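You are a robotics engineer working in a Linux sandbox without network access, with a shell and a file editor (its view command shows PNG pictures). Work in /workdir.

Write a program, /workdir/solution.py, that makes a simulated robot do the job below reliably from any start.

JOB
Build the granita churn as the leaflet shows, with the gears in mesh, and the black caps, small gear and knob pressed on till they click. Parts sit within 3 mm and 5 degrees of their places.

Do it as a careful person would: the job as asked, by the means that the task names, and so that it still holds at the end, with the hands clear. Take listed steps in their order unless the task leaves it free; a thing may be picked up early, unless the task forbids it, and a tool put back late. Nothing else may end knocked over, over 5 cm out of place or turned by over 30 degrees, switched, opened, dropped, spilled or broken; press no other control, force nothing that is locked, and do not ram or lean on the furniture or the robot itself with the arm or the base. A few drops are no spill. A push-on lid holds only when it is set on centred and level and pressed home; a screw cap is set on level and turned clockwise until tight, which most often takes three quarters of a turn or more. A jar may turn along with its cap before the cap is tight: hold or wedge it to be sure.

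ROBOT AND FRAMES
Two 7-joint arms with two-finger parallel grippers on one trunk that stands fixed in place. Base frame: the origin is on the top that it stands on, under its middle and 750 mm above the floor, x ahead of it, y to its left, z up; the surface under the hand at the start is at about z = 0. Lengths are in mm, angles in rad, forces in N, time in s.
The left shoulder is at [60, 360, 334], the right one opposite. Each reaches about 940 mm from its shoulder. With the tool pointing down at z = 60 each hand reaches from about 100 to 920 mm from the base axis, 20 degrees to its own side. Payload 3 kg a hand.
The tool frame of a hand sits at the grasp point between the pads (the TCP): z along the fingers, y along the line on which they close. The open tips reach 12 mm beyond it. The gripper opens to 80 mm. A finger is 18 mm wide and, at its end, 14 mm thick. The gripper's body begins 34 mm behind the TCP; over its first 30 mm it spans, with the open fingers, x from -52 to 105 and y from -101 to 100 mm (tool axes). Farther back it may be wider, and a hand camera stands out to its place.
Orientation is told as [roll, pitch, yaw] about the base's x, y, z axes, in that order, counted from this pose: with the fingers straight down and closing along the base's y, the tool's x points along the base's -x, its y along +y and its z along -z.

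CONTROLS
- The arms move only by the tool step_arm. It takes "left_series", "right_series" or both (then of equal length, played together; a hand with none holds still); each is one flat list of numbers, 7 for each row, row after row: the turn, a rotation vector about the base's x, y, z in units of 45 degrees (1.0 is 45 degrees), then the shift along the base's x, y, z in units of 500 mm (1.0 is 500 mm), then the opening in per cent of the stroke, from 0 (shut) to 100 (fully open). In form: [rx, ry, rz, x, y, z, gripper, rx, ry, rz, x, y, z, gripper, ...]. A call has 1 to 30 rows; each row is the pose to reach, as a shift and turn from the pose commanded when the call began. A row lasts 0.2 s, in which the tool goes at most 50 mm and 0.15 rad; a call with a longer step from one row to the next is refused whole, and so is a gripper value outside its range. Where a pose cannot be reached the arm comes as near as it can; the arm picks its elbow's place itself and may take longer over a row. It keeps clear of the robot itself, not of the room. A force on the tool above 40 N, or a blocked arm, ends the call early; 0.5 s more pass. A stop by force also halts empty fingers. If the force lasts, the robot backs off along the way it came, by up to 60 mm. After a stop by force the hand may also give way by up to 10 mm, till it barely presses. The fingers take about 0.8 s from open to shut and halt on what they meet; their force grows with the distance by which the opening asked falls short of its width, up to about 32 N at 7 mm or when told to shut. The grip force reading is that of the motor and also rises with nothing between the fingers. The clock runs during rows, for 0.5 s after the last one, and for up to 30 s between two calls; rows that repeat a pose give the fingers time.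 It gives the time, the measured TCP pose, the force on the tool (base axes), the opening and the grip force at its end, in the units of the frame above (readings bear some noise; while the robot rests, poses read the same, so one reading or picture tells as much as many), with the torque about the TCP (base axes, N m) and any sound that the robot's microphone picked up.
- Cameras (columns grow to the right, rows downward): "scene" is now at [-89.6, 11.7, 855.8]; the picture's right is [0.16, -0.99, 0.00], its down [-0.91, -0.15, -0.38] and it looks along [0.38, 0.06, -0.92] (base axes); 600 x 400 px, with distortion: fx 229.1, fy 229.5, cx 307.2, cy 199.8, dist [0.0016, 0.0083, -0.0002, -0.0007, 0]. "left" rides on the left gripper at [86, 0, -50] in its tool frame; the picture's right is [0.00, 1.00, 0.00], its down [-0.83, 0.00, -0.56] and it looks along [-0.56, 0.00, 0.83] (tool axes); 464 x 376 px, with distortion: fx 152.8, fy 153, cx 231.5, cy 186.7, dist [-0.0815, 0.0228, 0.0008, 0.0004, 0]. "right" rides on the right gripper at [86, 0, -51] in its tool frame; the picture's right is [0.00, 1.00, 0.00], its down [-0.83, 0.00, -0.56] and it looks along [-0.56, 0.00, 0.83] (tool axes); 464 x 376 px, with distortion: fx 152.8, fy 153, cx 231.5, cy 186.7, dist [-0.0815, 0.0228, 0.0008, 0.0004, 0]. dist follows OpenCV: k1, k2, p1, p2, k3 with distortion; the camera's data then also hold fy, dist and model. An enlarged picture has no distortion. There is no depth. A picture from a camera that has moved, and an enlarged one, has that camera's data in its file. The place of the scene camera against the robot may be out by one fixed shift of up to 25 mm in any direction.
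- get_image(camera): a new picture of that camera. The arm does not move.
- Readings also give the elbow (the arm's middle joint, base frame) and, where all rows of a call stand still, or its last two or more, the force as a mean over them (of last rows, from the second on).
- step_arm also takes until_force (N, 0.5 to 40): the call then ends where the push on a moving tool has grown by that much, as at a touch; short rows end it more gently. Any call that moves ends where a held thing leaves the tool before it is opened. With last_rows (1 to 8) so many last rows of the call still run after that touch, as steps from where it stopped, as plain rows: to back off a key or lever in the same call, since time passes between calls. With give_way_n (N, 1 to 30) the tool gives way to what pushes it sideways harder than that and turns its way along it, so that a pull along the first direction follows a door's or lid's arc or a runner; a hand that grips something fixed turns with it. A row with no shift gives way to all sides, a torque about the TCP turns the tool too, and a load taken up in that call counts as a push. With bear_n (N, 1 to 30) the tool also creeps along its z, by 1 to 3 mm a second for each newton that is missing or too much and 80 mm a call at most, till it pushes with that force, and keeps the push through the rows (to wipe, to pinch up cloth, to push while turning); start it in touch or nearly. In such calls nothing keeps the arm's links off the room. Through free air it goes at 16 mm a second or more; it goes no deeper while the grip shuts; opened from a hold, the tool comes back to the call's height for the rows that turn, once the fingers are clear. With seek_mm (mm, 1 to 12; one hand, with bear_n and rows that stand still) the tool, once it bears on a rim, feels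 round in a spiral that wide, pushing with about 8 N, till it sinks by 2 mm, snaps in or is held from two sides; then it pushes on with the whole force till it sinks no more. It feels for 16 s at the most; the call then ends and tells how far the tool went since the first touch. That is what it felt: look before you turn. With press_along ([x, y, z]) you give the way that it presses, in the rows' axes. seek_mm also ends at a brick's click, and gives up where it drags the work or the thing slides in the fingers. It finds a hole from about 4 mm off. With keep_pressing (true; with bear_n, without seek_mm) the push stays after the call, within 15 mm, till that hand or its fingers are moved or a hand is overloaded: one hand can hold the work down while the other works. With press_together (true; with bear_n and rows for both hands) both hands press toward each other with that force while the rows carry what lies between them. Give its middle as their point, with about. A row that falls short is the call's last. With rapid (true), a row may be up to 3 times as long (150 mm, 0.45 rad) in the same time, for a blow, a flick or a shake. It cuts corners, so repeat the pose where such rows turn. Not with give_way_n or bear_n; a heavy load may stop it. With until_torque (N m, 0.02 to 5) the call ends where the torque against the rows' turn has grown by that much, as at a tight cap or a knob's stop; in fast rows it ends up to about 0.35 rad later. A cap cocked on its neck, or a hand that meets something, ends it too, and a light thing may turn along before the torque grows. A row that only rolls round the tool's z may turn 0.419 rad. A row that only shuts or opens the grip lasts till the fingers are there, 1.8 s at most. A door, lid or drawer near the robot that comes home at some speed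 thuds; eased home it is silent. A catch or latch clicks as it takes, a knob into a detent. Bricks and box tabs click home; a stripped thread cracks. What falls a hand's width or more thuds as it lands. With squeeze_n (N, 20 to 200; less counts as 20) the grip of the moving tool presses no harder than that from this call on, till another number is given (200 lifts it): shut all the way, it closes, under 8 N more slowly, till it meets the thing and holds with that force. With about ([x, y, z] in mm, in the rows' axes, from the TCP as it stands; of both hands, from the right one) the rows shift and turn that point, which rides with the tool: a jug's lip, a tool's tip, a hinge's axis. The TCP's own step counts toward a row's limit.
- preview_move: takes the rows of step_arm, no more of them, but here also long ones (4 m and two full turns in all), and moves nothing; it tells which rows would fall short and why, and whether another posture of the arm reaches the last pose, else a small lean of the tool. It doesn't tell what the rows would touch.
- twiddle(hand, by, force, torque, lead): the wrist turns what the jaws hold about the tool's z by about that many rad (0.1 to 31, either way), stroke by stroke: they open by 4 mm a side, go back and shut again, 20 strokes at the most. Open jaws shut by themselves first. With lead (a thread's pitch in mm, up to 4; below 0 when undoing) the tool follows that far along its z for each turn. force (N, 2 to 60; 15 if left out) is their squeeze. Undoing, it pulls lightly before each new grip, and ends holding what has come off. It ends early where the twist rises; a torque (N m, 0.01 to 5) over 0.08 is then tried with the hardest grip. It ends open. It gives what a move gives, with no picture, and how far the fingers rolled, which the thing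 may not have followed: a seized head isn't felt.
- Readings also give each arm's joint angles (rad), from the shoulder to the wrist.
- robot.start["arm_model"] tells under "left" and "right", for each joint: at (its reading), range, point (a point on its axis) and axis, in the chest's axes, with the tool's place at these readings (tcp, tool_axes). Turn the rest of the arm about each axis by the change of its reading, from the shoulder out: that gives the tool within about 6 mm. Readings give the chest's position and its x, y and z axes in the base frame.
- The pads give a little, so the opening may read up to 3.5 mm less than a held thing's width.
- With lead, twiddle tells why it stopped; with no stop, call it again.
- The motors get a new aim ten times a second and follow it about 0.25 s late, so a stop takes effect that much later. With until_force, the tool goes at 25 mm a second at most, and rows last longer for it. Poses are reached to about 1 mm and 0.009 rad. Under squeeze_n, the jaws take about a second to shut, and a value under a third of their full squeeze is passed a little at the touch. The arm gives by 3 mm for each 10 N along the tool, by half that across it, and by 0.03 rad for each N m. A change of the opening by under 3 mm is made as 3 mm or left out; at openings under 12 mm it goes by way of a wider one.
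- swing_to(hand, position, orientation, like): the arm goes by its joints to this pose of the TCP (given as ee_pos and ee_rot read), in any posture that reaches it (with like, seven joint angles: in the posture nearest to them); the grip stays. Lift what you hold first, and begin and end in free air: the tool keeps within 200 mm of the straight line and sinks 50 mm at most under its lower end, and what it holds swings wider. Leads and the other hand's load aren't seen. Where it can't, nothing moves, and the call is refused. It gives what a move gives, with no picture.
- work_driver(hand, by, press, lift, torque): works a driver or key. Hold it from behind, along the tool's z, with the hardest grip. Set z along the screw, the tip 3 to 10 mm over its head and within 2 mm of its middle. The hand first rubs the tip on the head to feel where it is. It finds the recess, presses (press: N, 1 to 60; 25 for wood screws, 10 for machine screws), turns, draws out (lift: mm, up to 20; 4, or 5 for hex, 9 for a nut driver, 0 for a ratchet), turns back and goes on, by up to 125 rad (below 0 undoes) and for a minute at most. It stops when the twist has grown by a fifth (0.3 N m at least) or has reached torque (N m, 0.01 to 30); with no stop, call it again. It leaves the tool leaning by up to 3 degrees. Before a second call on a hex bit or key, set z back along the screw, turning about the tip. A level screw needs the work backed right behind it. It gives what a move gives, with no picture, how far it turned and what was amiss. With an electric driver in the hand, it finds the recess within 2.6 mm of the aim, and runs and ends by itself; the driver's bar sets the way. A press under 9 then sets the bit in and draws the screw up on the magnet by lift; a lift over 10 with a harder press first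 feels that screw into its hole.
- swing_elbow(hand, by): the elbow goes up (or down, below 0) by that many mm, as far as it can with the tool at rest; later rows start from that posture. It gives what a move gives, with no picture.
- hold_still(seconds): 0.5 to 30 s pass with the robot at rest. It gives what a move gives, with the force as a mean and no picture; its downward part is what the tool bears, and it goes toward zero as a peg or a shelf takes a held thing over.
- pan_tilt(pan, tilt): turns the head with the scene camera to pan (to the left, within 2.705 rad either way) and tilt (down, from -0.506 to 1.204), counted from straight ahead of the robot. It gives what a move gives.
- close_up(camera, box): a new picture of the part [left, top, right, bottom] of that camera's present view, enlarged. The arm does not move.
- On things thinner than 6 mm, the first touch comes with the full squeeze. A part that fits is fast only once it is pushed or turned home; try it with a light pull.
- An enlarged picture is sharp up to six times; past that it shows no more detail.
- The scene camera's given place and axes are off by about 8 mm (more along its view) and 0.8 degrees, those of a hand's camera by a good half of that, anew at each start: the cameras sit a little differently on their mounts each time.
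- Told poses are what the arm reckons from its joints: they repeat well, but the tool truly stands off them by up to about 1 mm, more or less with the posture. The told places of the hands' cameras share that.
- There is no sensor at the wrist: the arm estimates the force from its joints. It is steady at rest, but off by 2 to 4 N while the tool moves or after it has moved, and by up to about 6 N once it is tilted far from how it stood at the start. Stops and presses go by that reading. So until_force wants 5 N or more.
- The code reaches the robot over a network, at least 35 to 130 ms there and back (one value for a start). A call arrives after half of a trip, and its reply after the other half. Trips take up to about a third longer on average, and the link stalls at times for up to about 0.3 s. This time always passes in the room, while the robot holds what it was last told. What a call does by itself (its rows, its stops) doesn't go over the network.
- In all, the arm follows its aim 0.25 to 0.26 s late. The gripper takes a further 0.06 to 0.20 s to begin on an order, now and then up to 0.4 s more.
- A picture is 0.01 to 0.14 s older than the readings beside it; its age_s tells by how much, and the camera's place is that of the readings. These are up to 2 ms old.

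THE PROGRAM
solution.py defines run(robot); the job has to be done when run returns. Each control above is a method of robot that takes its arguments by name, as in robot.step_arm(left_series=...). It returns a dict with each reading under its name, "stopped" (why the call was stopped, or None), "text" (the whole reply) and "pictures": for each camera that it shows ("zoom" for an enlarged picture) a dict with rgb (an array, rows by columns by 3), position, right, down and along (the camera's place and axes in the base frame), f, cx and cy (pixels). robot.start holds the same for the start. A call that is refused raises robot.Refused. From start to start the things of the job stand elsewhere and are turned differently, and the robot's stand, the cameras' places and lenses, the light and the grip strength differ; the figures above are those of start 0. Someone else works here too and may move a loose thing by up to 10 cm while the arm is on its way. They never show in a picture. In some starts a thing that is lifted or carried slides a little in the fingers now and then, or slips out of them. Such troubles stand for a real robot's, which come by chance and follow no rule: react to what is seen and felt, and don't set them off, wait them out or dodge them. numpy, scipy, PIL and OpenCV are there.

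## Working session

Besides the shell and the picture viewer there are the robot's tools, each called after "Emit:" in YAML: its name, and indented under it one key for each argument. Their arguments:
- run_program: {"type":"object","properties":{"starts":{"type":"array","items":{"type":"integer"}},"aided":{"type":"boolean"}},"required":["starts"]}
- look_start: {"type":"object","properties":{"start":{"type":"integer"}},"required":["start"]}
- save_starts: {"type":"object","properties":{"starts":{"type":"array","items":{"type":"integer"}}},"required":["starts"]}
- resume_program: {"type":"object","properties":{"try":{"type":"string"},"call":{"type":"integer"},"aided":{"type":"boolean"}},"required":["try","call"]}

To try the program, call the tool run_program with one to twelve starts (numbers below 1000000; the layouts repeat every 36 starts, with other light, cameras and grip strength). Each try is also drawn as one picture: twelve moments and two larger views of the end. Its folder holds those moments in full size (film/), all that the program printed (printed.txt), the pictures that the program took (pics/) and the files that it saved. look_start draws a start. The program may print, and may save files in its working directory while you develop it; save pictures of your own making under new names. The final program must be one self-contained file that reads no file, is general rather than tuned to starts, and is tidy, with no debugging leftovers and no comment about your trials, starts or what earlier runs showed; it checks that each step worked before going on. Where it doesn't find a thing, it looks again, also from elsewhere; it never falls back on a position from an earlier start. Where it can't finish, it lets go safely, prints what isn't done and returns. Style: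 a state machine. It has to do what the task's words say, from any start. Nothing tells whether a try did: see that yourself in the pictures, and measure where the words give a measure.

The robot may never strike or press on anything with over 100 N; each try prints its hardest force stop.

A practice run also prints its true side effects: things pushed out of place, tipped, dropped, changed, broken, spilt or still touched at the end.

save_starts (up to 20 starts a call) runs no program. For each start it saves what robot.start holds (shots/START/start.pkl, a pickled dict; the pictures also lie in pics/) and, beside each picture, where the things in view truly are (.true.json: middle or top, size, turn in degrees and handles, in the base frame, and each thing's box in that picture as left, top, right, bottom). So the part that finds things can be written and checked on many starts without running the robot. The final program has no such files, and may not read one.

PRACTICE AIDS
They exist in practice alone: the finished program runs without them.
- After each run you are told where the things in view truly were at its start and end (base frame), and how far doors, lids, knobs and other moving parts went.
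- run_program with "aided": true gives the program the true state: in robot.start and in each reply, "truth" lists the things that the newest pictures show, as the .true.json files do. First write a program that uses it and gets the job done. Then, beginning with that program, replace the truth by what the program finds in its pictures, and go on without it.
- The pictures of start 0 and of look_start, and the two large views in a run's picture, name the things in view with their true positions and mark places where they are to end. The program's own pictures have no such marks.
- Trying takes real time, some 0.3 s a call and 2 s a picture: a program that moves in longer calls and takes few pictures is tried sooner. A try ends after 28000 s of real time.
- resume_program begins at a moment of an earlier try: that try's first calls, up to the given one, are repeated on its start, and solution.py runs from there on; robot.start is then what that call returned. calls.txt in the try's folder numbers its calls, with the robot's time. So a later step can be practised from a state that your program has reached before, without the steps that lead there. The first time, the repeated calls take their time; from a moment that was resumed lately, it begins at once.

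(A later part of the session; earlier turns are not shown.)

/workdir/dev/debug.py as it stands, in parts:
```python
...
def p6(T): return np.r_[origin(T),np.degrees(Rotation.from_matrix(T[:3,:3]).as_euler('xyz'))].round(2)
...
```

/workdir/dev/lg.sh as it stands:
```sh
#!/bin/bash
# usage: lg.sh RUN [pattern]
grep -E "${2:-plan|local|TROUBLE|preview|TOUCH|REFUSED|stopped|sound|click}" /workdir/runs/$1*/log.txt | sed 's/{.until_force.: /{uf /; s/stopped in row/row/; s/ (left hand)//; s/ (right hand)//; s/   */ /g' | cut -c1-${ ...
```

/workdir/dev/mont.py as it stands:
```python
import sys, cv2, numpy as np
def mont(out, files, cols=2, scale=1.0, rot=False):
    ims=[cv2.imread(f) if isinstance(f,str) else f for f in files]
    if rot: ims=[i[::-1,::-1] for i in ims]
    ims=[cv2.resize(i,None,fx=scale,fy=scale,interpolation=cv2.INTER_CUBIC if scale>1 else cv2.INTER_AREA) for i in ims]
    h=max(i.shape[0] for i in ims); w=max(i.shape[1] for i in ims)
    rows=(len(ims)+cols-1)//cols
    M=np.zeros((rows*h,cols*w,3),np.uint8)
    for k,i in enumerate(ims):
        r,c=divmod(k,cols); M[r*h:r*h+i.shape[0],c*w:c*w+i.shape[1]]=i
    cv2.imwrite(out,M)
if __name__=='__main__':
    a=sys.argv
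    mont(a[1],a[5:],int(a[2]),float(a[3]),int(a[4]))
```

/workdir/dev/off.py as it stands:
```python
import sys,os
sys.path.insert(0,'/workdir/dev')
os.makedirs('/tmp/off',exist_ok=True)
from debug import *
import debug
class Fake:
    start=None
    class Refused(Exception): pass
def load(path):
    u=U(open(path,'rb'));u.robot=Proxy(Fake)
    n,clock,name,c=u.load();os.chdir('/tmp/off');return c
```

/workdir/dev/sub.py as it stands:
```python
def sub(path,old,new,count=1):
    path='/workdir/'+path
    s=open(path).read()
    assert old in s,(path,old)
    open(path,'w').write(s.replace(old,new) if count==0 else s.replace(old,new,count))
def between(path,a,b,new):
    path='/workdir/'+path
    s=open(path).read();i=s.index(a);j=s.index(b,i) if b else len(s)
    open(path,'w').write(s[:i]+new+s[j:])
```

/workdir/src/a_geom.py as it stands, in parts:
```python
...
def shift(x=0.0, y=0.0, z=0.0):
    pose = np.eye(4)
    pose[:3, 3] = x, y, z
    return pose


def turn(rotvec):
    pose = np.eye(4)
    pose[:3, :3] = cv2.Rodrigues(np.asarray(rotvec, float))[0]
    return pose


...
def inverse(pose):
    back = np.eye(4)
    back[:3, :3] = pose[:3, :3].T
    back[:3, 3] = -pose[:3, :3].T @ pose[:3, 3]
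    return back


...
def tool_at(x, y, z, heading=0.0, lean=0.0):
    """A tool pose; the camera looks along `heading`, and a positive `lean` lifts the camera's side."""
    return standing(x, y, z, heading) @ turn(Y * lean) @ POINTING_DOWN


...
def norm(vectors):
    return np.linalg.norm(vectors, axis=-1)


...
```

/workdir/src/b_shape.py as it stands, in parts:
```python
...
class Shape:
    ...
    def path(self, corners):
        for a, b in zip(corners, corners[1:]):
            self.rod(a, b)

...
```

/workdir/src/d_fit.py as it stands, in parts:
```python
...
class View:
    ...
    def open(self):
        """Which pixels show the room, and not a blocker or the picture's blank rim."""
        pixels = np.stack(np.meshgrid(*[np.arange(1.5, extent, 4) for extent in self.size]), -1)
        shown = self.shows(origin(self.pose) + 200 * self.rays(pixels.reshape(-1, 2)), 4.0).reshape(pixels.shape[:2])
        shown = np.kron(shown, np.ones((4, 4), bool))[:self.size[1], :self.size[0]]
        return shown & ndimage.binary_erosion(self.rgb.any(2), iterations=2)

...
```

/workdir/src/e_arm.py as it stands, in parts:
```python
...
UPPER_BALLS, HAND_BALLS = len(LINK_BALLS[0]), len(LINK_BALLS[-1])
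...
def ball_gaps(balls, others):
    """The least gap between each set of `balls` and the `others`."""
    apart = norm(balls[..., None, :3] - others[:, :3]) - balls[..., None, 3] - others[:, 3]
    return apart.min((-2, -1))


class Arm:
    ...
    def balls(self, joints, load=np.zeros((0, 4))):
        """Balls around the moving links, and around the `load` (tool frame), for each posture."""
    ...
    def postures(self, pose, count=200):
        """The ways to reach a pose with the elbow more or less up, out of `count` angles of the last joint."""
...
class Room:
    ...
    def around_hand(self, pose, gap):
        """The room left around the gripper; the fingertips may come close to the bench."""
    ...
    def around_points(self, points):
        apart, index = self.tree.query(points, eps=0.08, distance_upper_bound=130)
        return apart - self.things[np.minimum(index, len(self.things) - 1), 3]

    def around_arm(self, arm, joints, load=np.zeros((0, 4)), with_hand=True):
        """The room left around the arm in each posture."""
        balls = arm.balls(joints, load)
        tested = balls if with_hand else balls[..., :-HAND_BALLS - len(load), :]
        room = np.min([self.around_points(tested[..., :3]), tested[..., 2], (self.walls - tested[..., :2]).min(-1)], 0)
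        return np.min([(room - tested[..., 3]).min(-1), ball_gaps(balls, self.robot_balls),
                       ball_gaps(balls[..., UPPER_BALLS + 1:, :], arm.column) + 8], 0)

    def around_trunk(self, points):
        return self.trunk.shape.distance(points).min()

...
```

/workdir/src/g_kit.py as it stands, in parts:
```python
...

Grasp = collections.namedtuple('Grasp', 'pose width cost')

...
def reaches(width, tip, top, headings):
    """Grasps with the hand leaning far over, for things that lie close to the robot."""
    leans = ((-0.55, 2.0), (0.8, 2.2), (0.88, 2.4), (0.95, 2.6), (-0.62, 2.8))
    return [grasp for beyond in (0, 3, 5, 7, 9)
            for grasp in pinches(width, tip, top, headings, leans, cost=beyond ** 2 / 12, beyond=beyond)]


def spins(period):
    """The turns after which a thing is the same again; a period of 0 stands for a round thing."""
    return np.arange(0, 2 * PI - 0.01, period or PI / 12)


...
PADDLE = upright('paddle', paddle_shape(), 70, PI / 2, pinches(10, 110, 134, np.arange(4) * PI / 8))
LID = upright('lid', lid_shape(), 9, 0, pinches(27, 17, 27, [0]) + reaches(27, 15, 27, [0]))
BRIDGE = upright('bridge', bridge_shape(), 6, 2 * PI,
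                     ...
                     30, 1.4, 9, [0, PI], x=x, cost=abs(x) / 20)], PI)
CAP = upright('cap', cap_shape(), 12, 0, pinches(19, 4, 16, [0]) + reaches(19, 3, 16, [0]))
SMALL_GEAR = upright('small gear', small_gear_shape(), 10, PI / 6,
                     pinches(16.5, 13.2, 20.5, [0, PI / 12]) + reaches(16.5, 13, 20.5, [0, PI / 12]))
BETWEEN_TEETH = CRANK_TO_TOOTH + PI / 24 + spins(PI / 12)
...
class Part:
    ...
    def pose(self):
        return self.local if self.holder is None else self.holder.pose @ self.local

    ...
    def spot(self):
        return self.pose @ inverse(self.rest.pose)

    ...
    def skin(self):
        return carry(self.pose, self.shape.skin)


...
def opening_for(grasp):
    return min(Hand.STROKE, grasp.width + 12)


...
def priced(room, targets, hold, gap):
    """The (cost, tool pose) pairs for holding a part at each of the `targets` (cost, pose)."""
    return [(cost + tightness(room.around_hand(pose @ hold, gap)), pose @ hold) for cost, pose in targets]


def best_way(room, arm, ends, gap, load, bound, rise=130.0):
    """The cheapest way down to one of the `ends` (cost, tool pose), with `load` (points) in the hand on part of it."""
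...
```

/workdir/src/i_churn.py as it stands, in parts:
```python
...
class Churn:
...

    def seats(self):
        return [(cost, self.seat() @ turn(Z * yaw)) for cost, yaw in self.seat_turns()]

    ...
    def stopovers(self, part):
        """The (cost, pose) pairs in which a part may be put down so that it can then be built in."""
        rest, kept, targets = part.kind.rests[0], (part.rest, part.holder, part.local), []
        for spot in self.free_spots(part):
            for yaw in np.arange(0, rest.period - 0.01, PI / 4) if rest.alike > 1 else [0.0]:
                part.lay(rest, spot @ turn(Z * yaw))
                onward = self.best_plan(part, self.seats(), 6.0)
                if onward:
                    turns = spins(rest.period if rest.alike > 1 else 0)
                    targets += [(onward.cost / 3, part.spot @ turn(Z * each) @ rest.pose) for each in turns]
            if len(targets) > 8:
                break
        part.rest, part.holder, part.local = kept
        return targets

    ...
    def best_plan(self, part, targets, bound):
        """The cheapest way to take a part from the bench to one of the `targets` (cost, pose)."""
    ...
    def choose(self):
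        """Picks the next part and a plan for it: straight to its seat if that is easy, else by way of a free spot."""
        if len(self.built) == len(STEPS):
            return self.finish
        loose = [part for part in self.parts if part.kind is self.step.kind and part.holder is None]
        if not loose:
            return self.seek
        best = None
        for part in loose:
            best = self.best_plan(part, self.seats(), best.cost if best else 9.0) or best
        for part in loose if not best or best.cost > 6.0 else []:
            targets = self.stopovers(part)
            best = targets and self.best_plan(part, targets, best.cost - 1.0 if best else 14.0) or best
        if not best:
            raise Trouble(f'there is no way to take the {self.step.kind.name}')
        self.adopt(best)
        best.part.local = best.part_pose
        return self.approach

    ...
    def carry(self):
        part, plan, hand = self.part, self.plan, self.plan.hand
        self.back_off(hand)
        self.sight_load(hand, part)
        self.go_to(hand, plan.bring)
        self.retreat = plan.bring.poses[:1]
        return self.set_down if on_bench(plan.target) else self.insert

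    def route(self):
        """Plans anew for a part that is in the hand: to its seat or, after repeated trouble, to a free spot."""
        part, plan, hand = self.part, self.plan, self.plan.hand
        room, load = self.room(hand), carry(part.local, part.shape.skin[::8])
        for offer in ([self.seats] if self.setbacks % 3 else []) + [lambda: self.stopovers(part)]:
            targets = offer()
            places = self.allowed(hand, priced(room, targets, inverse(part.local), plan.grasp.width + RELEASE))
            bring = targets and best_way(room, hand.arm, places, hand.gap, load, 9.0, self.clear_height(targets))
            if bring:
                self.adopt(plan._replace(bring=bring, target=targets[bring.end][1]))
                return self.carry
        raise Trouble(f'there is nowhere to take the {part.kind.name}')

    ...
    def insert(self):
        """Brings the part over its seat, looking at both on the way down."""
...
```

```bash
cd /workdir && cat > /tmp/t.py <<'EOF'
import sys;sys.path.insert(0,'/workdir/dev')
from off import *
c=load('/workdir/runs/018_start0/ck/0441_choose.pkl')
part=[p for p in c.parts if p.kind is CAP and p.holder is None][0]
T=c.stopovers(part);print(len(T))
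for hand in c.hands:
  room=c.room(hand,without=part);arm=hand.arm
  for g in part.rest.grasps:
    gap=opening_for(g);hold=g.pose;load=carry(inverse(hold),part.shape.skin[::8])
    picks=priced(room,[(g.cost,part.spot@turn(Z*y)) for y in spins(0)],hold,gap)
    ok=[(round(np.degrees(y)),round(room.around_hand(p,gap),1)) for y,(co,p) in zip(spins(0),picks) if co<99]
    f=best_way(room,arm,picks,gap,load,20)
    if ok and hand.name=='right': print(p6(g.pose@POINTING_DOWN)[[0,2,4]],ok)
    if f:
        places=priced(room,T,hold,g.width+RELEASE)
        b=best_way(room,arm,places,gap,load,20)
        print('   ',hand.name,p6(f.poses[2]@POINTING_DOWN),g.cost,round(f.cost,1),b and round(b.cost,1))
EOF
python /tmp/t.py | sed 's/np.float64//g'
```

```text
24
[ 1.7  19.2  54.43] [(90, (2.5))]
[ 4.7  19.2  54.43] [(90, (2.5)), (105, (2.5))]
[ -5.02  17.75 -35.52] [(270, (2.5)), (285, (2.0))]
[ -6.92  17.68 -31.51] [(270, (2.4))]
[ 6.7  19.2  54.43] [(75, (2.5)), (90, (2.5)), (105, (2.5))]
[ -7.02  17.75 -35.52] [(255, (2.5)), (270, (2.5)), (285, (2.5))]
[ -8.92  17.68 -31.51] [(270, (4.1)), (285, (2.2))]
[ 8.72 17.39 50.42] [(90, (2.7))]
[ 8.7  19.2  54.43] [(75, (2.5)), (90, (2.5)), (105, (2.5))]
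[ -9.02  17.75 -35.52] [(255, (2.5)), (270, (2.5)), (285, (2.5))]
[-10.92  17.68 -31.51] [(255, (2.8)), (270, (5.8)), (285, (3.7))]
[10.72 17.39 50.42] [(75, (1.5)), (90, (4.6)), (105, (2.5))]
    right [  57.62 -229.43   17.39    0.     50.42   75.  ] 9.15 14.0 2.0
[-11.02  17.75 -35.52] [(255, (2.5)), (270, (2.5)), (285, (2.5)), (300, (2.5))]
    left [  54.85 -228.86   17.68    0.    -31.51  -90.  ] 8.75 12.8 3.8
    left [  57.62 -229.43   17.39    0.     50.42   75.  ] 9.15 14.6 2.7
    left [  54.85 -228.76   17.75    0.    -35.52  -90.  ] 9.55 14.2 3.7
```

```bash
cd /workdir && cat > /tmp/t.py <<'EOF'
import sys;sys.path.insert(0,'/workdir/dev')
from off import *
c=load('/workdir/runs/018_start0/ck/0441_choose.pkl')
part=[p for p in c.parts if p.kind is CAP and p.holder is None][0]
def br(hand,pose):
    room=c.room(hand,without=part);arm=hand.arm;J=arm.postures(pose)
    if not len(J): return 'none'
    r=room.around_arm(arm,J,with_hand=False);j=J[r.argmax()]
    b=arm.balls(j);t=b[:-HAND_BALLS]
    a=room.around_points(t[:,:3])-t[:,3]
    g=norm(b[:,None,:3]-room.robot_balls[:,:3])-b[:,None,3]-room.robot_balls[:,3]
    i,k=np.unravel_index(g.argmin(),g.shape)
    near=room.things[room.tree.query(t[a.argmin(),:3])[1]]
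    return len(J),j.round(2),'things',a.min().round(1),a.argmin(),near.round(),'robot',g.min().round(1),i,b[i].round(),room.robot_balls[k].round(),'own',(ball_gaps(b[UPPER_BALLS+1:],arm.column)+8).round(1)
for hand,hd,lean,r in ((1,270,-0.55,126),(1,270,-0.62,126),(1,255,-0.62,128),(0,75,0.95,127),(0,70,0.95,128),(1,75,0.95,127),(0,255,-0.62,128),(0,270,-0.62,126)):
    p=tool_at(55,-360+r,18,np.radians(hd),lean)
    print(hand,hd,lean,*br(c.hands[hand],p));print('      ',*br(c.hands[hand],shift(0,70,130)@p))
print(c.parks)
EOF
python /tmp/t.py | sed 's/np.float64//g'
```

```text
1 270 -0.55 173 [ 0.42  1.22  1.03  2.09 -2.17  0.66  1.31] things 10.6 10 [ 74. -26. 107.   4.] robot 7.8 21 [  10. -228.   28.   26.] [ -20. -360.   45.  103.] own 257.9
       180 [ 2.29  0.41 -0.94  2.45 -1.22 -0.4   1.22] things 40.9 12 [-30.   0. 336.   4.] robot 34.8 19 [ 55. -52. 159.  26.] [ -9.   0. 150.  22.] own 177.0
1 270 -0.62 127 [ 0.5   1.11  0.95  2.08 -2.29  0.56  1.51] things 20.6 10 [ 74. -26. 107.   4.] robot 8.5 21 [  10. -227.   28.   26.] [ -20. -360.   45.  103.] own 259.3
       145 [ 0.58  0.39  0.84  2.34 -2.14  0.15  1.82] things 34.5 12 [-29.   0. 328.   4.] robot 31.8 12 [ 55. -23. 345.  50.] [-45.   0. 330.  22.] own 207.6
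1 255 -0.62 168 [ 0.74  0.94  0.68  1.95 -2.37  0.16  1.56] things 50.7 14 [  65. -256.  124.    0.] robot 20.2 22 [ 100. -237.   28.   26.] [  60. -360.   40.   84.] own 273.9
       176 [ 0.97  0.34  0.66  2.19  2.63 -0.08 -2.94] things 64.7 13 [-19.   0. 280.   4.] robot 45.6 18 [  -2. -106.  203.   40.] [-21.   0. 210.  22.] own 245.4
0 75 0.95 62 [ 0.58  0.51  0.65  2.84 -0.37  0.91  0.4 ] things 9.3 12 [ 74. -26. 107.   4.] robot 51.0 12 [106. -43. 159.  50.] [ -9.   0. 150.  22.] own 46.4
       9 [ 2.82 -0.16 -1.39  2.74  0.01  1.37  0.2 ] things 23.2 10 [-30.   0. 333.   4.] robot 18.9 10 [ 44. -45. 348.  60.] [-45.   0. 330.  22.] own 105.0
0 70 0.95 64 [ 1.38  0.37  0.04  2.86  0.2   0.87 -0.  ] things 19.5 13 [ 74. -27. 106.   4.] robot 35.4 10 [  39. -101.  210.   60.] [-21.   0. 210.  22.] own 45.3
       10 [ 2.77 -0.17 -1.38  2.74  0.05  1.36  0.23] things 34.3 10 [-29.   0. 331.   4.] robot 27.5 18 [  8. -86. 188.  40.] [-15.   0. 180.  22.] own 105.9
1 75 0.95 60 [ 1.61  0.65 -0.06  2.12  2.72  0.61  0.23] things 9.3 12 [ 74. -26. 107.   4.] robot 20.4 19 [  56. -230.  131.   26.] [  60. -360.  140.   84.] own 254.7
       68 [-0.02  1.16  1.27  2.43 -2.67  0.44 -1.71] things 53.7 13 [-10.   0. 236.   4.] robot 31.3 15 [  2. -91. 188.  40.] [-15.   0. 180.  22.] own 207.0
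0 255 -0.62 10 [-0.53  1.36  1.07  2.95 -1.48  1.57 -2.11] things 14.3 10 [  92. -261.  199.    0.] robot 75.6 12 [ 91. -96. 215.  50.] [-15.   0. 180.  22.] own 28.2
       46 [ 2.23 -0.43 -0.83  2.93 -0.2   1.14 -2.76] things 64.7 13 [-19.   0. 280.   4.] robot 45.6 15 [  -2. -106.  203.   40.] [-21.   0. 210.  22.] own 100.9
0 270 -0.62 10 [-0.38  1.31  1.1   2.94 -1.48  1.59 -2.22] things 17.7 10 [  76. -257.  199.    0.] robot 48.5 12 [ 55. -93. 215.  50.] [-21.   0. 210.  22.] own 29.0
       42 [ 2.36 -0.44 -0.87  2.92 -0.32  1.19 -2.85] things 34.5 12 [-29.   0. 328.   4.] robot 31.8 12 [ 55. -23. 345.  50.] [-45.   0. 330.  22.] own 97.5
{'right': array([-0.57, -0.71, -0.09,  2.01, -0.06,  1.83, -0.66]), 'left': array([-0.42, -0.83, -0.07,  2.02, -0.05,  1.95, -0.49])}
```

```bash
cd /workdir && python - <<'EOF'
import sys;sys.path.insert(0,'/workdir/dev')
from sub import *
between('src/e_arm.py','        balls = arm.balls(joints, load)\n','    def around_trunk','''        balls = arm.balls(joints, load)
        tested = balls if with_hand else balls[..., :-HAND_BALLS - len(load), :]
        room = np.min([self.around_points(tested[..., :3]), tested[..., 2], (self.walls - tested[..., :2]).min(-1)], 0)
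        return np.min([(room - tested[..., 3]).min(-1), ball_gaps(tested, self.robot_balls),
                       ball_gaps(balls[..., UPPER_BALLS + 1:, :], arm.column) + 8], 0)

''')
sub('src/g_kit.py',"reaches(19, 3, 16, [0])","reaches(19, 3, 16, FINE)")
sub('src/g_kit.py',"reaches(27, 15, 27, [0])","reaches(27, 15, 27, FINE)")
sub('src/g_kit.py',"reaches(16.5, 13, 20.5, [0, PI / 12])","reaches(16.5, 13, 20.5, np.arange(4) * PI / 24)")
sub('src/g_kit.py',"Grasp = collections","FINE = (0.0, PI / 36, -PI / 36)\n\nGrasp = collections")
sub('src/i_churn.py',"if best else 14.0)","if best else 30.0)")
EOF
cat > /tmp/t.py <<'EOF'
import sys;sys.path.insert(0,'/workdir/dev')
from off import *
c=load('/workdir/runs/018_start0/ck/0441_choose.pkl')
t=time.time();c.choose();print(open('log.txt').read()[-250:])
EOF
python /tmp/t.py
```

```text
0 TROUBLE there is no way to take the cap
   0.0 STATE choose 9 cap calls 0
   0.0      plan cap left cost 8.3 grasp 19 3.55 fetch 6.78 [  55.29 -234.78   17.75    0.    -35.52  -95.  ] bring 1.53 [398.53 100.25 167.56   0.   -35.52 173.86] cpu 10.8
```

```bash
cd /workdir && python - <<'EOF'
import sys;sys.path.insert(0,'/workdir/dev')
from sub import *
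between('src/i_churn.py','        best = None\n        for part in loose:\n','        if not best:\n','''        best = None
        for offer, bound in ((self.seats, 5.5), (self.stopovers, 30.0), (self.seats, 30.0)):
            for part in loose:
                targets = offer(part)
                best = targets and self.best_plan(part, targets, best.cost if best else bound) or best
            if best:
                break
''')
sub('src/i_churn.py',"def seats(self):","def seats(self, part):")
sub('src/i_churn.py',"self.best_plan(part, self.seats(), 6.0)","self.best_plan(part, self.seats(part), 5.0)")
sub('src/i_churn.py',"[lambda: self.stopovers(part)]:\n            targets = offer()","[self.stopovers]:\n            targets = offer(part)")
EOF
python /tmp/t.py; echo /workdir/runs/018_start0/ck/0441_choose.pkl > dev/resume.txt; cat solution.py
```

```text
25 167.56   0.   -35.52 173.86] cpu 10.8
   0.0 STATE choose 9 cap calls 0
   0.0      plan cap left cost 10.75 grasp 19 3.55 fetch 6.8 [  54.85 -234.76   17.75    0.    -35.52  -90.  ] bring 3.95 [237.49 145.65  17.75  -0.   -35.52  60.  ] cpu 11.5

import sys; sys.path.insert(0,'/workdir/dev')
from debug import run
```

Emit:
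resume_program:
  try: "runs/018_start0"
  call: 441
  aided: true

```text
start 0: the program ran to its end; ended at 775 s after 209 calls; force stops 0; side effects: none; picture: runs/024_start0/film.png
truly, at the start (base frame, mm): churn stand middle [391.0, 16.0, 82.0], turned -91.0 degrees; chiller pack middle [246.0, 17.0, 47.0], turned -96.0 degrees; chiller pack middle [402.0, 329.0, 47.0], turned 159.0 degrees; chiller pack middle [260.0, 122.0, 47.0], turned -88.0 degrees; chiller pack middle [153.0, 188.0, 47.0], turned 117.0 degrees; freezing can middle [433.0, 212.0, 53.0], turned 134.0 degrees; churn paddle middle [455.0, -192.0, 75.0], turned -15.0 degrees; can lid middle [204.0, 337.0, 14.0], turned 14.0 degrees; gear bridge middle [147.0, 20.0, 13.0], turned -114.0 degrees; large gear middle [233.0, -217.0, 13.0], turned -87.0 degrees; locking cap middle [221.0, -106.0, 9.0], turned -68.0 degrees; locking cap middle [55.0, -239.0, 9.0], turned -131.0 degrees; small gear middle [351.0, -253.0, 11.0], turned 113.0 degrees; crank knob middle [276.0, -315.0, 9.0], turned -19.0 degrees; leaflet middle [621.0, 86.0, 133.0], turned -89.0 degrees; granita pot middle [280.0, -565.0, 28.0], turned -90.0 degrees
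truly, at the end (base frame, mm): churn stand middle [391.0, 16.0, 82.0], turned -91.0 degrees; chiller pack middle [392.0, 73.0, 59.0], turned -1.0 degrees; chiller pack middle [391.0, -40.0, 59.0], turned -1.0 degrees; chiller pack middle [336.0, 16.0, 59.0], turned -91.0 degrees; chiller pack middle [448.0, 16.0, 59.0], turned 89.0 degrees; freezing can middle [391.0, 16.0, 65.0], turned 178.0 degrees; churn paddle middle [392.0, 16.0, 91.0], turned 179.0 degrees; can lid middle [392.0, 17.0, 124.0], turned 30.0 degrees; gear bridge middle [392.0, 16.0, 153.0], turned -91.0 degrees; large gear middle [391.0, -21.0, 164.0], turned -97.0 degrees; locking cap middle [391.0, -69.0, 159.0], turned -115.0 degrees; locking cap middle [393.0, 101.0, 159.0], turned 2.0 degrees; small gear middle [392.0, 16.0, 162.0], turned 164.0 degrees; crank knob middle [376.0, -19.0, 180.0], turned -158.0 degrees
resumed 524.4 524.5
The churn is built.
real 177 cpu 26
```

```bash
cd /workdir && dev/lg.sh 024 'plan|local|TROUBLE|preview|TOUCH|REFUSED|stopped|heard|fit check|seek'
```

```text
 524.4 plan cap left cost 10.75 grasp 19 3.55 fetch 6.8 [ 54.85 -234.76 17.75 0. -35.52 -90. ] bring 3.95 [237.49 145.65 17.75 -0. -35.52 60. ] cpu 11.2
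 553.1 REFUSED swing_to it found no way there; nothing moved [245. -80. 141.] [ 1.25 0.13 0.03 2.51 -1.31 0.64 -1. ]
 553.1 REFUSED swing_to it found no way there; nothing moved [293. -15. 155.] [ 1.35 0.04 -0.17 2.6 -1.26 0.75 -1.42]
 557.2 REFUSED swing_to it found no way there; nothing moved [237. 146. 148.] [ 1.82 -0.27 -0.71 2.84 -0.77 1.08 -3.51]
 557.2 REFUSED swing_to it found no way there; nothing moved [237. 146. 148.] [ 1.82 -0.27 -0.71 2.84 -0.77 1.08 -3.51]
 569.5 step_ l (8, [-0.0, -0.0, -9.0], 0) {uf 5} -> [237.0, 146.2, 17.4] F [0.3, -2.0, 1.4] gap 18.6 row 7: TOUCH 
 572.9 plan cap right cost 1.63 grasp 19 0.0 fetch 0.09 [240. 150. 15.7 0. 0. -30. ] bring 1.24 [393.54 100.79 165.51 0. 0. -46.14] cpu 0.3
 609.8 step_ r (14, [-0.0, -0.0, -16.1], 0) {uf 22} -> [392.4, 101.3, 165.2] F [0.5, 0.2, 1.4] gap 19.2 row 13: TOUCH {'heard': 'snap'}
 617.6 fit check [-0.1 0.18 0.58 0. 0. 0. ] 0.9
 617.6 local cap [-85.2 0.05 150.58 0. 0. 45. ] mine [393. 101.2 159.4] true [393.0, 101.0, 159.0] yaw 2.0 tilt 0 z [150.0, 168.0]
 617.6 plan small gear left cost 1.05 grasp 16 0.0 fetch 0.08 [ 351.66 -255.18 24.9 0. 0. 0. ] bring 0.67 [389.69 16.21 175.22 0. 0. -49.5 ] cpu 0.3
 630.2 plan small gear left cost 0.75 grasp 16 0.0 fetch 0.08 [ 350.97 -253.13 24.9 0. 0. -99.48] bring 0.67 [389.69 16.21 175.22 0. 0. -49.5 ] cpu 0.2
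 663.7 step_ l (3, [0.0, 0.0, 0.0], 0) {'bear_n': 12, 'seek_mm': 3, 'press_along': [0, 0, -1]} -> [394.9, 14.7, 177.4] F [-2.4, -0.4, -0.3] gap 15.9 row 3: it sank and bears again, or is held from two sides {'the left tool went since the fi
 665.0 step_ l (8, [-0.0, -0.0, -12.0], 0) {uf 7} -> [394.8, 14.0, 177.5] F [-1.4, -0.8, 0.0] gap 15.9 row 3: TOUCH 
 667.5 step_ l (12, [-0.0, -0.0, -14.1], 0) {uf 22} -> [394.2, 14.3, 175.9] F [-3.5, -1.6, 0.8] gap 15.9 row 10: TOUCH {'heard': 'snap'}
 675.8 fit check [ 0.89 0.89 -1.83 0. 0. 1.29] 0.56
 675.8 local small gear [ -0.08 -0.66 148.67 0. 0. 42.69] mine [390.8 16. 159.4] true [392.0, 16.0, 162.0] yaw 164.0 tilt 0 z [151.0, 173.0]
 675.8 plan large gear left cost 1.18 grasp 50 0.6 fetch 0.71 [ 232.08 -216.82 14.85 0. -11.46 -80.7 ] bring 0.47 [390.91 -19.5 165.14 0. -11.46 -95.84] cpu 2.4
 706.3 step_ l (8, [-0.0, -0.0, -8.9], 0) {uf 7} -> [391.6, -19.9, 165.8] F [-0.1, -1.4, 2.6] gap 50.2 row 7: TOUCH 
 714.6 fit check [-0.46 0.08 0.99 0. 0. -0.43] 0.69
 714.6 local large gear [ 36.29 0.48 151.49 0. 0. -89.48] mine [391.6 -20.4 164. ] true [392.0, -20.0, 164.0] yaw -95.0 tilt 0 z [151.0, 177.0]
 714.6 plan knob left cost 3.81 grasp 18 1.0 fetch 2.23 [ 275.01 -316.52 13.1 0. 0. -19.84] bring 1.59 [ 372.27 -22.22 178.88 -0. 88. -151.12] cpu 2.9
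 743.4 step_ l (8, [-0.0, -0.0, -12.0], 0) {uf 7} -> [367.2, -22.3, 194.1] F [-0.9, 0.4, 1.3] gap 16.7 row 5: TOUCH 
 753.5 step_ l (3, [0.0, 0.0, 0.0], 0) {'bear_n': 12, 'seek_mm': 3, 'press_along': [0, 0, -1]} -> [370.4, -20.3, 180.2] F [-1.2, -0.1, 3.1] gap 17.0 row 3: it sank and bears again, or is held from two sides {'the left tool went since the fi
 754.8 step_ l (8, [-0.0, -0.0, -12.0], 0) {uf 7} -> [370.6, -20.7, 180.2] F [-1.3, 0.6, 2.5] gap 17.0 row 4: TOUCH 
 757.5 step_ l (11, [-0.0, -0.0, -12.2], 0) {uf 22} -> [370.1, -21.5, 175.0] F [-5.8, 2.8, 22.1] gap 16.5 {'heard': 'snap'}
 770.0 fit check [0.45 0.54 1.26 0. 0. 0. ] 0.67
 770.0 local knob [ 35.74 -15.2 163.76 0. 0. 120. ] mine [375.6 -19.7 180. ] true [376.0, -19.0, 180.0] yaw -158.0 tilt 0 z [163.0, 196.0]
```

View /workdir/runs/024_start0/film.png

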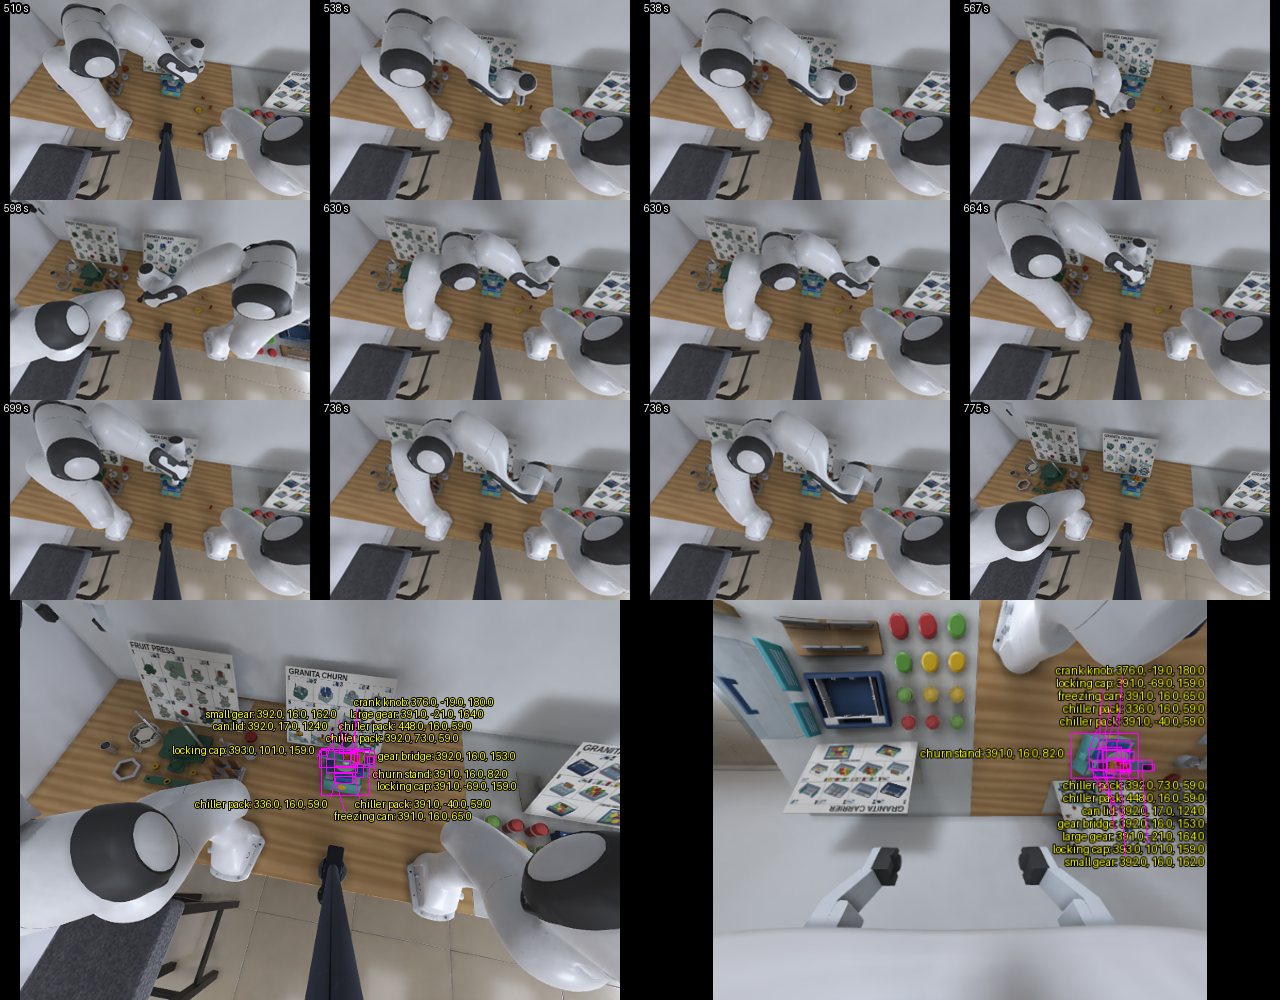

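```bash
cd /workdir; awk '$1>630 && $1<677' runs/024_start0/log.txt | sed 's/   */ /g' | cut -c1-250; ls runs/024_start0/dbg | tr '\n' ' '
```

```text
 630.2 step_ l (1, [0.0, 0.0, 0.0], 80) -> [351.5, -255.1, 154.8] F [-1.9, -1.4, 0.2] gap 79.9 
 630.2 settle [-0.7 2.04 -9.48] at [ 350.97 -253.13 -9.48] 0.82
 630.2 STATE choose 10 small gear calls 521
 630.2 plan small gear left cost 0.75 grasp 16 0.0 fetch 0.08 [ 350.97 -253.13 24.9 0. 0. -99.48] bring 0.67 [389.69 16.21 175.22 0. 0. -49.5 ] cpu 0.2
 630.2 STATE approach 10 small gear calls 521
 633.6 swing l -> [350.7, -252.9, 154.6] F [1.0, -0.6, 0.3] gap 79.9 
 634.5 step_ l (1, [0.0, 0.0, 0.0], 80) -> [350.7, -253.1, 154.7] F [1.0, -0.6, 0.3] gap 79.9 
 634.5 settle [ 0.33 0.01 -0. ] at [ 350.92 -253.46 -99.48] 0.86
 634.5 STATE grasp 10 small gear calls 525
 636.0 step_ l (1, [0.0, 0.0, 0.0], 28) -> [350.7, -253.0, 154.6] F [1.0, -0.5, 0.3] gap 28.9 
 637.4 step_ l (4, [0.2, -0.5, -94.7], 28) -> [351.5, -253.5, 60.7] F [0.4, 0.4, 0.5] gap 28.9 
 637.4 settle [ 0.14 -0.04 -0.26] at [ 350.86 -253.59 -99.74] 0.81
 639.5 step_ l (6, [-0.6, -0.1, -30.8], 28) {'until_force': 8} -> [350.9, -253.6, 29.3] F [0.2, -0.6, -0.2] gap 28.9 
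 640.4 step_ l (2, [-0.0, 0.0, -4.4], 28) -> [351.1, -253.6, 24.5] F [0.9, -1.2, 0.5] gap 28.9 
 641.6 step_ l (1, [0.0, 0.0, 0.0], 0) -> [351.2, -253.7, 24.7] F [0.9, -1.3, 0.7] gap 15.9 
 641.6 fit fit_load [ 0.4 0. -0.75 -0.25 0.13 -0.1 ] 0.73
 641.6 STATE carry 10 small gear calls 532
 642.9 step_ l (3, [0.0, 0.0, 35.0], 0) -> [350.3, -253.9, 60.5] F [0.5, -1.0, -0.8] gap 15.9 
 643.7 step_ l (1, [0.7, 0.8, -0.6], 0) -> [351.5, -252.8, 59.3] F [0.5, -1.0, -0.7] gap 15.9 
 644.9 step_ l (3, [0.0, 0.0, 35.0], 0) -> [351.2, -252.4, 94.2] F [0.3, -1.3, -2.3] gap 15.9 
 646.0 step_ l (3, [-0.2, -0.7, 60.7], 0) -> [350.8, -253.3, 154.7] F [0.0, 0.1, 0.6] gap 15.9 
 646.0 fit fit_load [ 0.35 0.04 -0.76 -0.22 -0.22 -0.1 ] 0.88
 647.9 swing l -> [355.3, -145.2, 257.9] F [-0.3, -2.9, 0.1] gap 15.9 
 649.5 swing l -> [389.7, 16.6, 245.1] F [2.1, -1.7, -1.2] gap 15.9 
 649.5 STATE insert 10 small gear calls 540
 649.5 fit fit_load [ 0.28 0.02 -0.68 -0.15 0.32 -0.13] 0.88
 649.5 fit sight_stand [ 0.19 -0.25 -0.01 0. 0. -0.26] 0.98
 650.7 step_ l (2, [-0.3, -0.6, -40.9], 0) -> [389.6, 15.8, 204.5] F [-0.8, -0.8, -0.7] gap 15.9 
 650.7 fit fit_load [ 0.47 0. -0.79 -0.28 0.15 -0.16] 0.92
 650.7 fit sight_stand [-0.27 0.08 -0.01 0. 0. 0. ] 0.99
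 651.7 step_ l (1, [-0.0, 0.4, -11.8], 0) -> [388.4, 16.5, 192.3] F [0.1, 0.0, 1.4] gap 15.9 
 652.5 step_ l (1, [1.2, -0.3, 0.4], 0) -> [390.7, 15.9, 192.7] F [-1.2, -0.2, 0.1] gap 15.9 
 653.2 step_ l (1, [-1.1, 0.3, -0.0], 0) -> [389.2, 15.9, 192.5] F [-1.1, -0.1, -0.3] gap 15.9 
 653.2 STATE lower 10 small gear calls 548
 655.4 step_ l (8, [-0.0, -0.0, -12.0], 0) {'until_force': 7} -> [389.6, 15.9, 180.2] F [-1.8, -0.1, 0.5] gap 15.9 
 663.7 step_ l (3, [0.0, 0.0, 0.0], 0) {'bear_n': 12, 'seek_mm': 3, 'press_along': [0, 0, -1]} -> [394.9, 14.7, 177.4] F [-2.4, -0.4, -0.3] gap 15.9 stopped in row 3 (left hand): it sank and bears again, or is held from two sides {'the left tool went
 665.0 step_ l (8, [-0.0, -0.0, -12.0], 0) {'until_force': 7} -> [394.8, 14.0, 177.5] F [-1.4, -0.8, 0.0] gap 15.9 stopped in row 3 (left hand): TOUCH 
 665.0 STATE press 10 small gear calls 551
 667.5 step_ l (12, [-0.0, -0.0, -14.1], 0) {'until_force': 22} -> [394.2, 14.3, 175.9] F [-3.5, -1.6, 0.8] gap 15.9 stopped in row 10 (left hand): TOUCH {'heard': 'snap'}
 667.5 STATE release 10 small gear calls 552
 668.9 step_ l (1, [0.0, 0.0, 0.0], 26) -> [394.1, 14.2, 175.8] F [0.0, -1.1, -1.5] gap 25.9 
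 670.0 step_ l (3, [0.0, 0.0, 35.0], 26) -> [394.6, 15.6, 210.4] F [2.9, -0.9, 0.0] gap 25.9 
 671.0 step_ l (2, [-4.9, 0.6, 34.8], 26) -> [389.9, 16.1, 246.1] F [-0.1, -1.5, 0.6] gap 25.9 
 671.0 STATE check 10 small gear calls 555
 672.4 step_ l (1, [0.0, 0.0, 0.0], 80) -> [390.0, 16.1, 245.9] F [0.0, -1.6, 0.7] gap 79.9 
 673.2 swing l -> [390.1, 16.1, 260.3] F [-1.6, -1.4, 1.3] gap 79.9 
 675.8 swing l -> [389.6, 16.0, 259.7] F [0.3, 0.9, 0.7] gap 79.9 
 675.8 fit sight_stand [ 0.2 0.07 -0.02 0. 0. 0.08] 0.95
 675.8 fit check [ 0.89 0.89 -1.83 0. 0. 1.29] 0.56
 675.8 local small gear [ -0.08 -0.66 148.67 0. 0. 42.69] mine [390.8 16. 159.4] true [392.0, 16.0, 162.0] yaw 164.0 tilt 0 z [151.0, 173.0]
 675.8 STATE choose 11 small gear calls 562
 675.8 plan large gear left cost 1.18 grasp 50 0.6 fetch 0.71 [ 232.08 -216.82 14.85 0. -11.46 -80.7 ] bring 0.47 [390.91 -19.5 165.14 0. -11.46 -95.84] cpu 2.4
 675.8 STATE approach 11 large gear calls 562
0542.0_000_approach.jpg 0544.7_001_grasp.jpg 0548.7_002_grasp.jpg 0553.1_003_carry.jpg 0564.1_004_set_down.jpg 0586.0_005_approach.jpg 0588.7_006_grasp.jpg 0593.3_007_grasp.jpg 0597.6_008_carry.jpg 0599.1_009_insert.jpg 0599.1_010_insert.jpg 0602.6_011_insert.jpg 0602.6_012_insert.jpg 0617.6_013_check.jpg 0617.6_014_check.jpg 0617.6_015_check.jpg 0617.6_016_check.jpg 0630.2_017_approach.jpg 0634.5_018_approach.jpg 0637.4_019_grasp.jpg 0641.6_020_grasp.jpg 0646.0_021_carry.jpg 0649.5_022_insert.jpg 0649.5_023_insert.jpg 0650.7_024_insert.jpg 0650.7_025_insert.jpg 0675.8_026_check.jpg 0675.8_027_check.jpg 0675.8_028_check.jpg 0675.8_029_check.jpg 0681.8_030_approach.jpg 0684.6_031_grasp.jpg 0689.5_032_grasp.jpg 0694.2_033_carry.jpg 0697.6_034_insert.jpg 0697.6_035_insert.jpg 0700.4_036_insert.jpg 0700.4_037_insert.jpg 0714.6_038_check.jpg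 0714.6_039_check.jpg 0714.6_040_check.jpg 0714.6_041_check.jpg 0722.3_042_approach.jpg 0725.1_043_grasp.jpg 0729.0_044_grasp.jpg 0733.5_045_carry.jpg 0733.5_046_carry.jpg 0738.6_047_insert.jpg 0738.6_048_insert.jpg 0738.6_049_insert.jpg 0738.6_050_insert.jpg 0740.7_051_insert.jpg 0740.7_052_insert.jpg 0740.7_053_insert.jpg 0770.0_054_check.jpg 0770.0_055_check.jpg 0770.0_056_check.jpg 0770.0_057_check.jpg 
```

```bash
cd /workdir && awk '$1>714 && $1<771' runs/024_start0/log.txt | sed 's/   */ /g' | cut -c1-330; cd runs/024_start0/dbg; python /workdir/dev/mont.py /tmp/a.png 4 0.75 0 *_042_* *_043_* *_044_* *_045_* *_046_* *_047_* *_048_* *_049_* *_050_* *_051_* *_052_* *_053_* *_056_* *_057_* *_028_* *_040_*
```

```text
 714.6 swing l -> [391.5, -20.2, 260.2] F [0.1, 0.8, -0.2] gap 79.9 
 714.6 fit sight_stand [ 0.24 0.04 -0. 0. 0. -0.03] 0.99
 714.6 fit check [-0.46 0.08 0.99 0. 0. -0.43] 0.69
 714.6 local large gear [ 36.29 0.48 151.49 0. 0. -89.48] mine [391.6 -20.4 164. ] true [392.0, -20.0, 164.0] yaw -95.0 tilt 0 z [151.0, 177.0]
 714.6 STATE choose 12 large gear calls 602
 714.6 plan knob left cost 3.81 grasp 18 1.0 fetch 2.23 [ 275.01 -316.52 13.1 0. 0. -19.84] bring 1.59 [ 372.27 -22.22 178.88 -0. 88. -151.12] cpu 2.9
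 714.6 STATE approach 12 knob calls 602
 719.8 swing l -> [316.3, -215.5, 210.3] F [-1.9, 1.2, 1.2] gap 79.9 
 721.5 swing l -> [343.0, -302.9, 143.4] F [1.0, -1.9, 0.1] gap 79.9 
 722.3 step_ l (1, [0.0, 0.0, 0.0], 80) -> [343.2, -302.8, 143.3] F [0.8, -1.9, 0.1] gap 79.9 
 722.3 settle [ 0.25 -1.48 0.15] at [ 275.28 -315.04 160.31] 0.86
 722.3 STATE grasp 12 knob calls 607
 723.8 step_ l (1, [0.0, 0.0, 0.0], 30) -> [343.2, -302.8, 143.2] F [0.8, -1.9, 0.2] gap 30.2 
 725.1 step_ l (4, [-67.9, -12.2, -95.1], 30) -> [275.2, -315.4, 48.0] F [-0.7, 0.2, 0.6] gap 30.2 
 725.1 settle [-0.53 0.22 -0.14] at [ 275.71 -315.42 160.18] 0.73
 727.0 step_ l (5, [0.5, -0.0, -29.9], 30) {'until_force': 8} -> [276.2, -315.1, 18.2] F [2.0, -1.4, 0.6] gap 30.2 
 728.0 step_ l (2, [-0.5, -0.3, -5.1], 30) -> [275.4, -315.0, 13.0] F [2.3, -1.9, 1.8] gap 30.2 
 729.0 step_ l (1, [0.0, 0.0, 0.0], 0) -> [275.5, -315.0, 13.0] F [2.3, -1.9, 1.8] gap 16.7 
 729.0 fit fit_load [-0.28 -0.12 -0.35 0.09 0.34 0.3 ] 0.74
 729.0 STATE carry 12 knob calls 614
 730.2 step_ l (3, [0.0, 0.0, 35.0], 0) -> [276.1, -314.9, 48.0] F [1.7, -2.0, 1.5] gap 16.7 
 731.0 step_ l (1, [-1.1, -1.6, 0.1], 0) -> [274.9, -317.0, 48.0] F [1.2, -1.8, 1.5] gap 16.7 
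 732.1 step_ l (3, [0.0, 0.0, 35.0], 0) -> [274.1, -316.7, 83.4] F [-0.1, -1.8, -1.5] gap 16.7 
 733.5 step_ l (4, [69.5, 14.1, 59.7], 0) -> [343.5, -302.8, 143.4] F [0.2, -2.8, -0.6] gap 16.7 
 733.5 fit fit_load [-0.3 -0.16 -0.28 0.08 0.1 0.17] 0.58
 733.5 fit fit_load [ 0.23 -0. -0.18 0. -0.21 -0. ] 0.54
 736.2 swing l -> [359.2, -89.3, 269.4] F [1.0, -2.0, 0.3] gap 16.7 
 738.6 swing l -> [372.1, -22.2, 249.0] F [0.2, -2.3, -2.1] gap 16.7 
 738.6 STATE insert 12 knob calls 622
 738.6 fit fit_load [-0.33 -0.15 -0.27 0.08 0.07 0.18] 0.49
 738.6 fit fit_load [ 1.02 0. -0.64 0. 0.63 -0. ] 0.48
 738.6 fit sight_stand [0. 0. 0. 0. 0. 0.] 0.0
 738.6 fit sight_stand [-0.43 0.27 0. 0. 0. -0.13] 0.86
 739.9 step_ l (2, [-5.9, 0.9, -41.3], 0) -> [366.3, -21.9, 207.7] F [-0.5, 1.0, -1.2] gap 16.7 
 740.7 step_ l (1, [-0.1, 0.6, 0.0], 0) -> [366.1, -20.8, 207.5] F [-0.5, 1.1, -1.4] gap 16.7 
 740.7 fit fit_load [-0.44 -0.18 -0.33 0.09 0.54 0.13] 0.46
 740.7 fit fit_load [-0.77 0. 0.37 0. -0.19 -0. ] 0.45
 740.7 fit sight_stand [ 0.01 1.38 0.01 0. 0. -0.25] 0.79
 741.8 step_ l (1, [1.4, -0.6, -11.1], 0) -> [367.2, -21.7, 196.5] F [-0.7, 0.9, -0.7] gap 16.7 
 741.8 STATE lower 12 knob calls 629
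 743.4 step_ l (8, [-0.0, -0.0, -12.0], 0) {'until_force': 7} -> [367.2, -22.3, 194.1] F [-0.9, 0.4, 1.3] gap 16.7 stopped in row 5 (left hand): TOUCH 
 753.5 step_ l (3, [0.0, 0.0, 0.0], 0) {'bear_n': 12, 'seek_mm': 3, 'press_along': [0, 0, -1]} -> [370.4, -20.3, 180.2] F [-1.2, -0.1, 3.1] gap 17.0 stopped in row 3 (left hand): it sank and bears again, or is held from two sides {'the left tool went since the first touch': [3.3, 1.4, -13.6]}
 754.8 step_ l (8, [-0.0, -0.0, -12.0], 0) {'until_force': 7} -> [370.6, -20.7, 180.2] F [-1.3, 0.6, 2.5] gap 17.0 stopped in row 4 (left hand): TOUCH 
 754.8 STATE press 12 knob calls 632
 757.5 step_ l (11, [-0.0, -0.0, -12.2], 0) {'until_force': 22} -> [370.1, -21.5, 175.0] F [-5.8, 2.8, 22.1] gap 16.5 {'heard': 'snap'}
 757.5 STATE release 12 knob calls 633
 759.8 step_ l (1, [0.0, 0.0, 0.0], 27) -> [370.3, -21.4, 175.6] F [-0.2, 0.1, -1.5] gap 27.3 
 760.9 step_ l (3, [0.0, 0.0, 35.0], 27) -> [370.4, -20.4, 202.2] F [1.4, 0.7, -2.4] gap 27.3 
 761.9 step_ l (2, [1.9, -1.8, 46.7], 27) -> [372.1, -22.1, 248.8] F [1.5, 0.6, -3.4] gap 27.3 
 761.9 STATE check 12 knob calls 636
 763.5 step_ l (1, [0.0, 0.0, 0.0], 80) -> [372.2, -22.0, 248.9] F [1.3, 0.7, -3.2] gap 79.9 
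 765.8 swing l -> [314.3, 0.6, 285.8] F [0.7, 0.7, -0.6] gap 79.9 
 767.4 swing l -> [371.5, -19.0, 260.7] F [-3.0, -0.9, 0.0] gap 79.9 
 770.0 swing l -> [371.3, -18.9, 260.2] F [-0.8, -2.4, -0.1] gap 79.9 
 770.0 fit sight_stand [0.27 3.08 0. 0. 0. 1.99] 0.96
 770.0 fit check [0.45 0.54 1.26 0. 0. 0. ] 0.67
 770.0 local knob [ 35.74 -15.2 163.76 0. 0. 120. ] mine [375.6 -19.7 180. ] true [376.0, -19.0, 180.0] yaw -158.0 tilt 0 z [163.0, 196.0]
 770.0 STATE choose 13 knob calls 644
 770.0 STATE finish 13 knob calls 644
```

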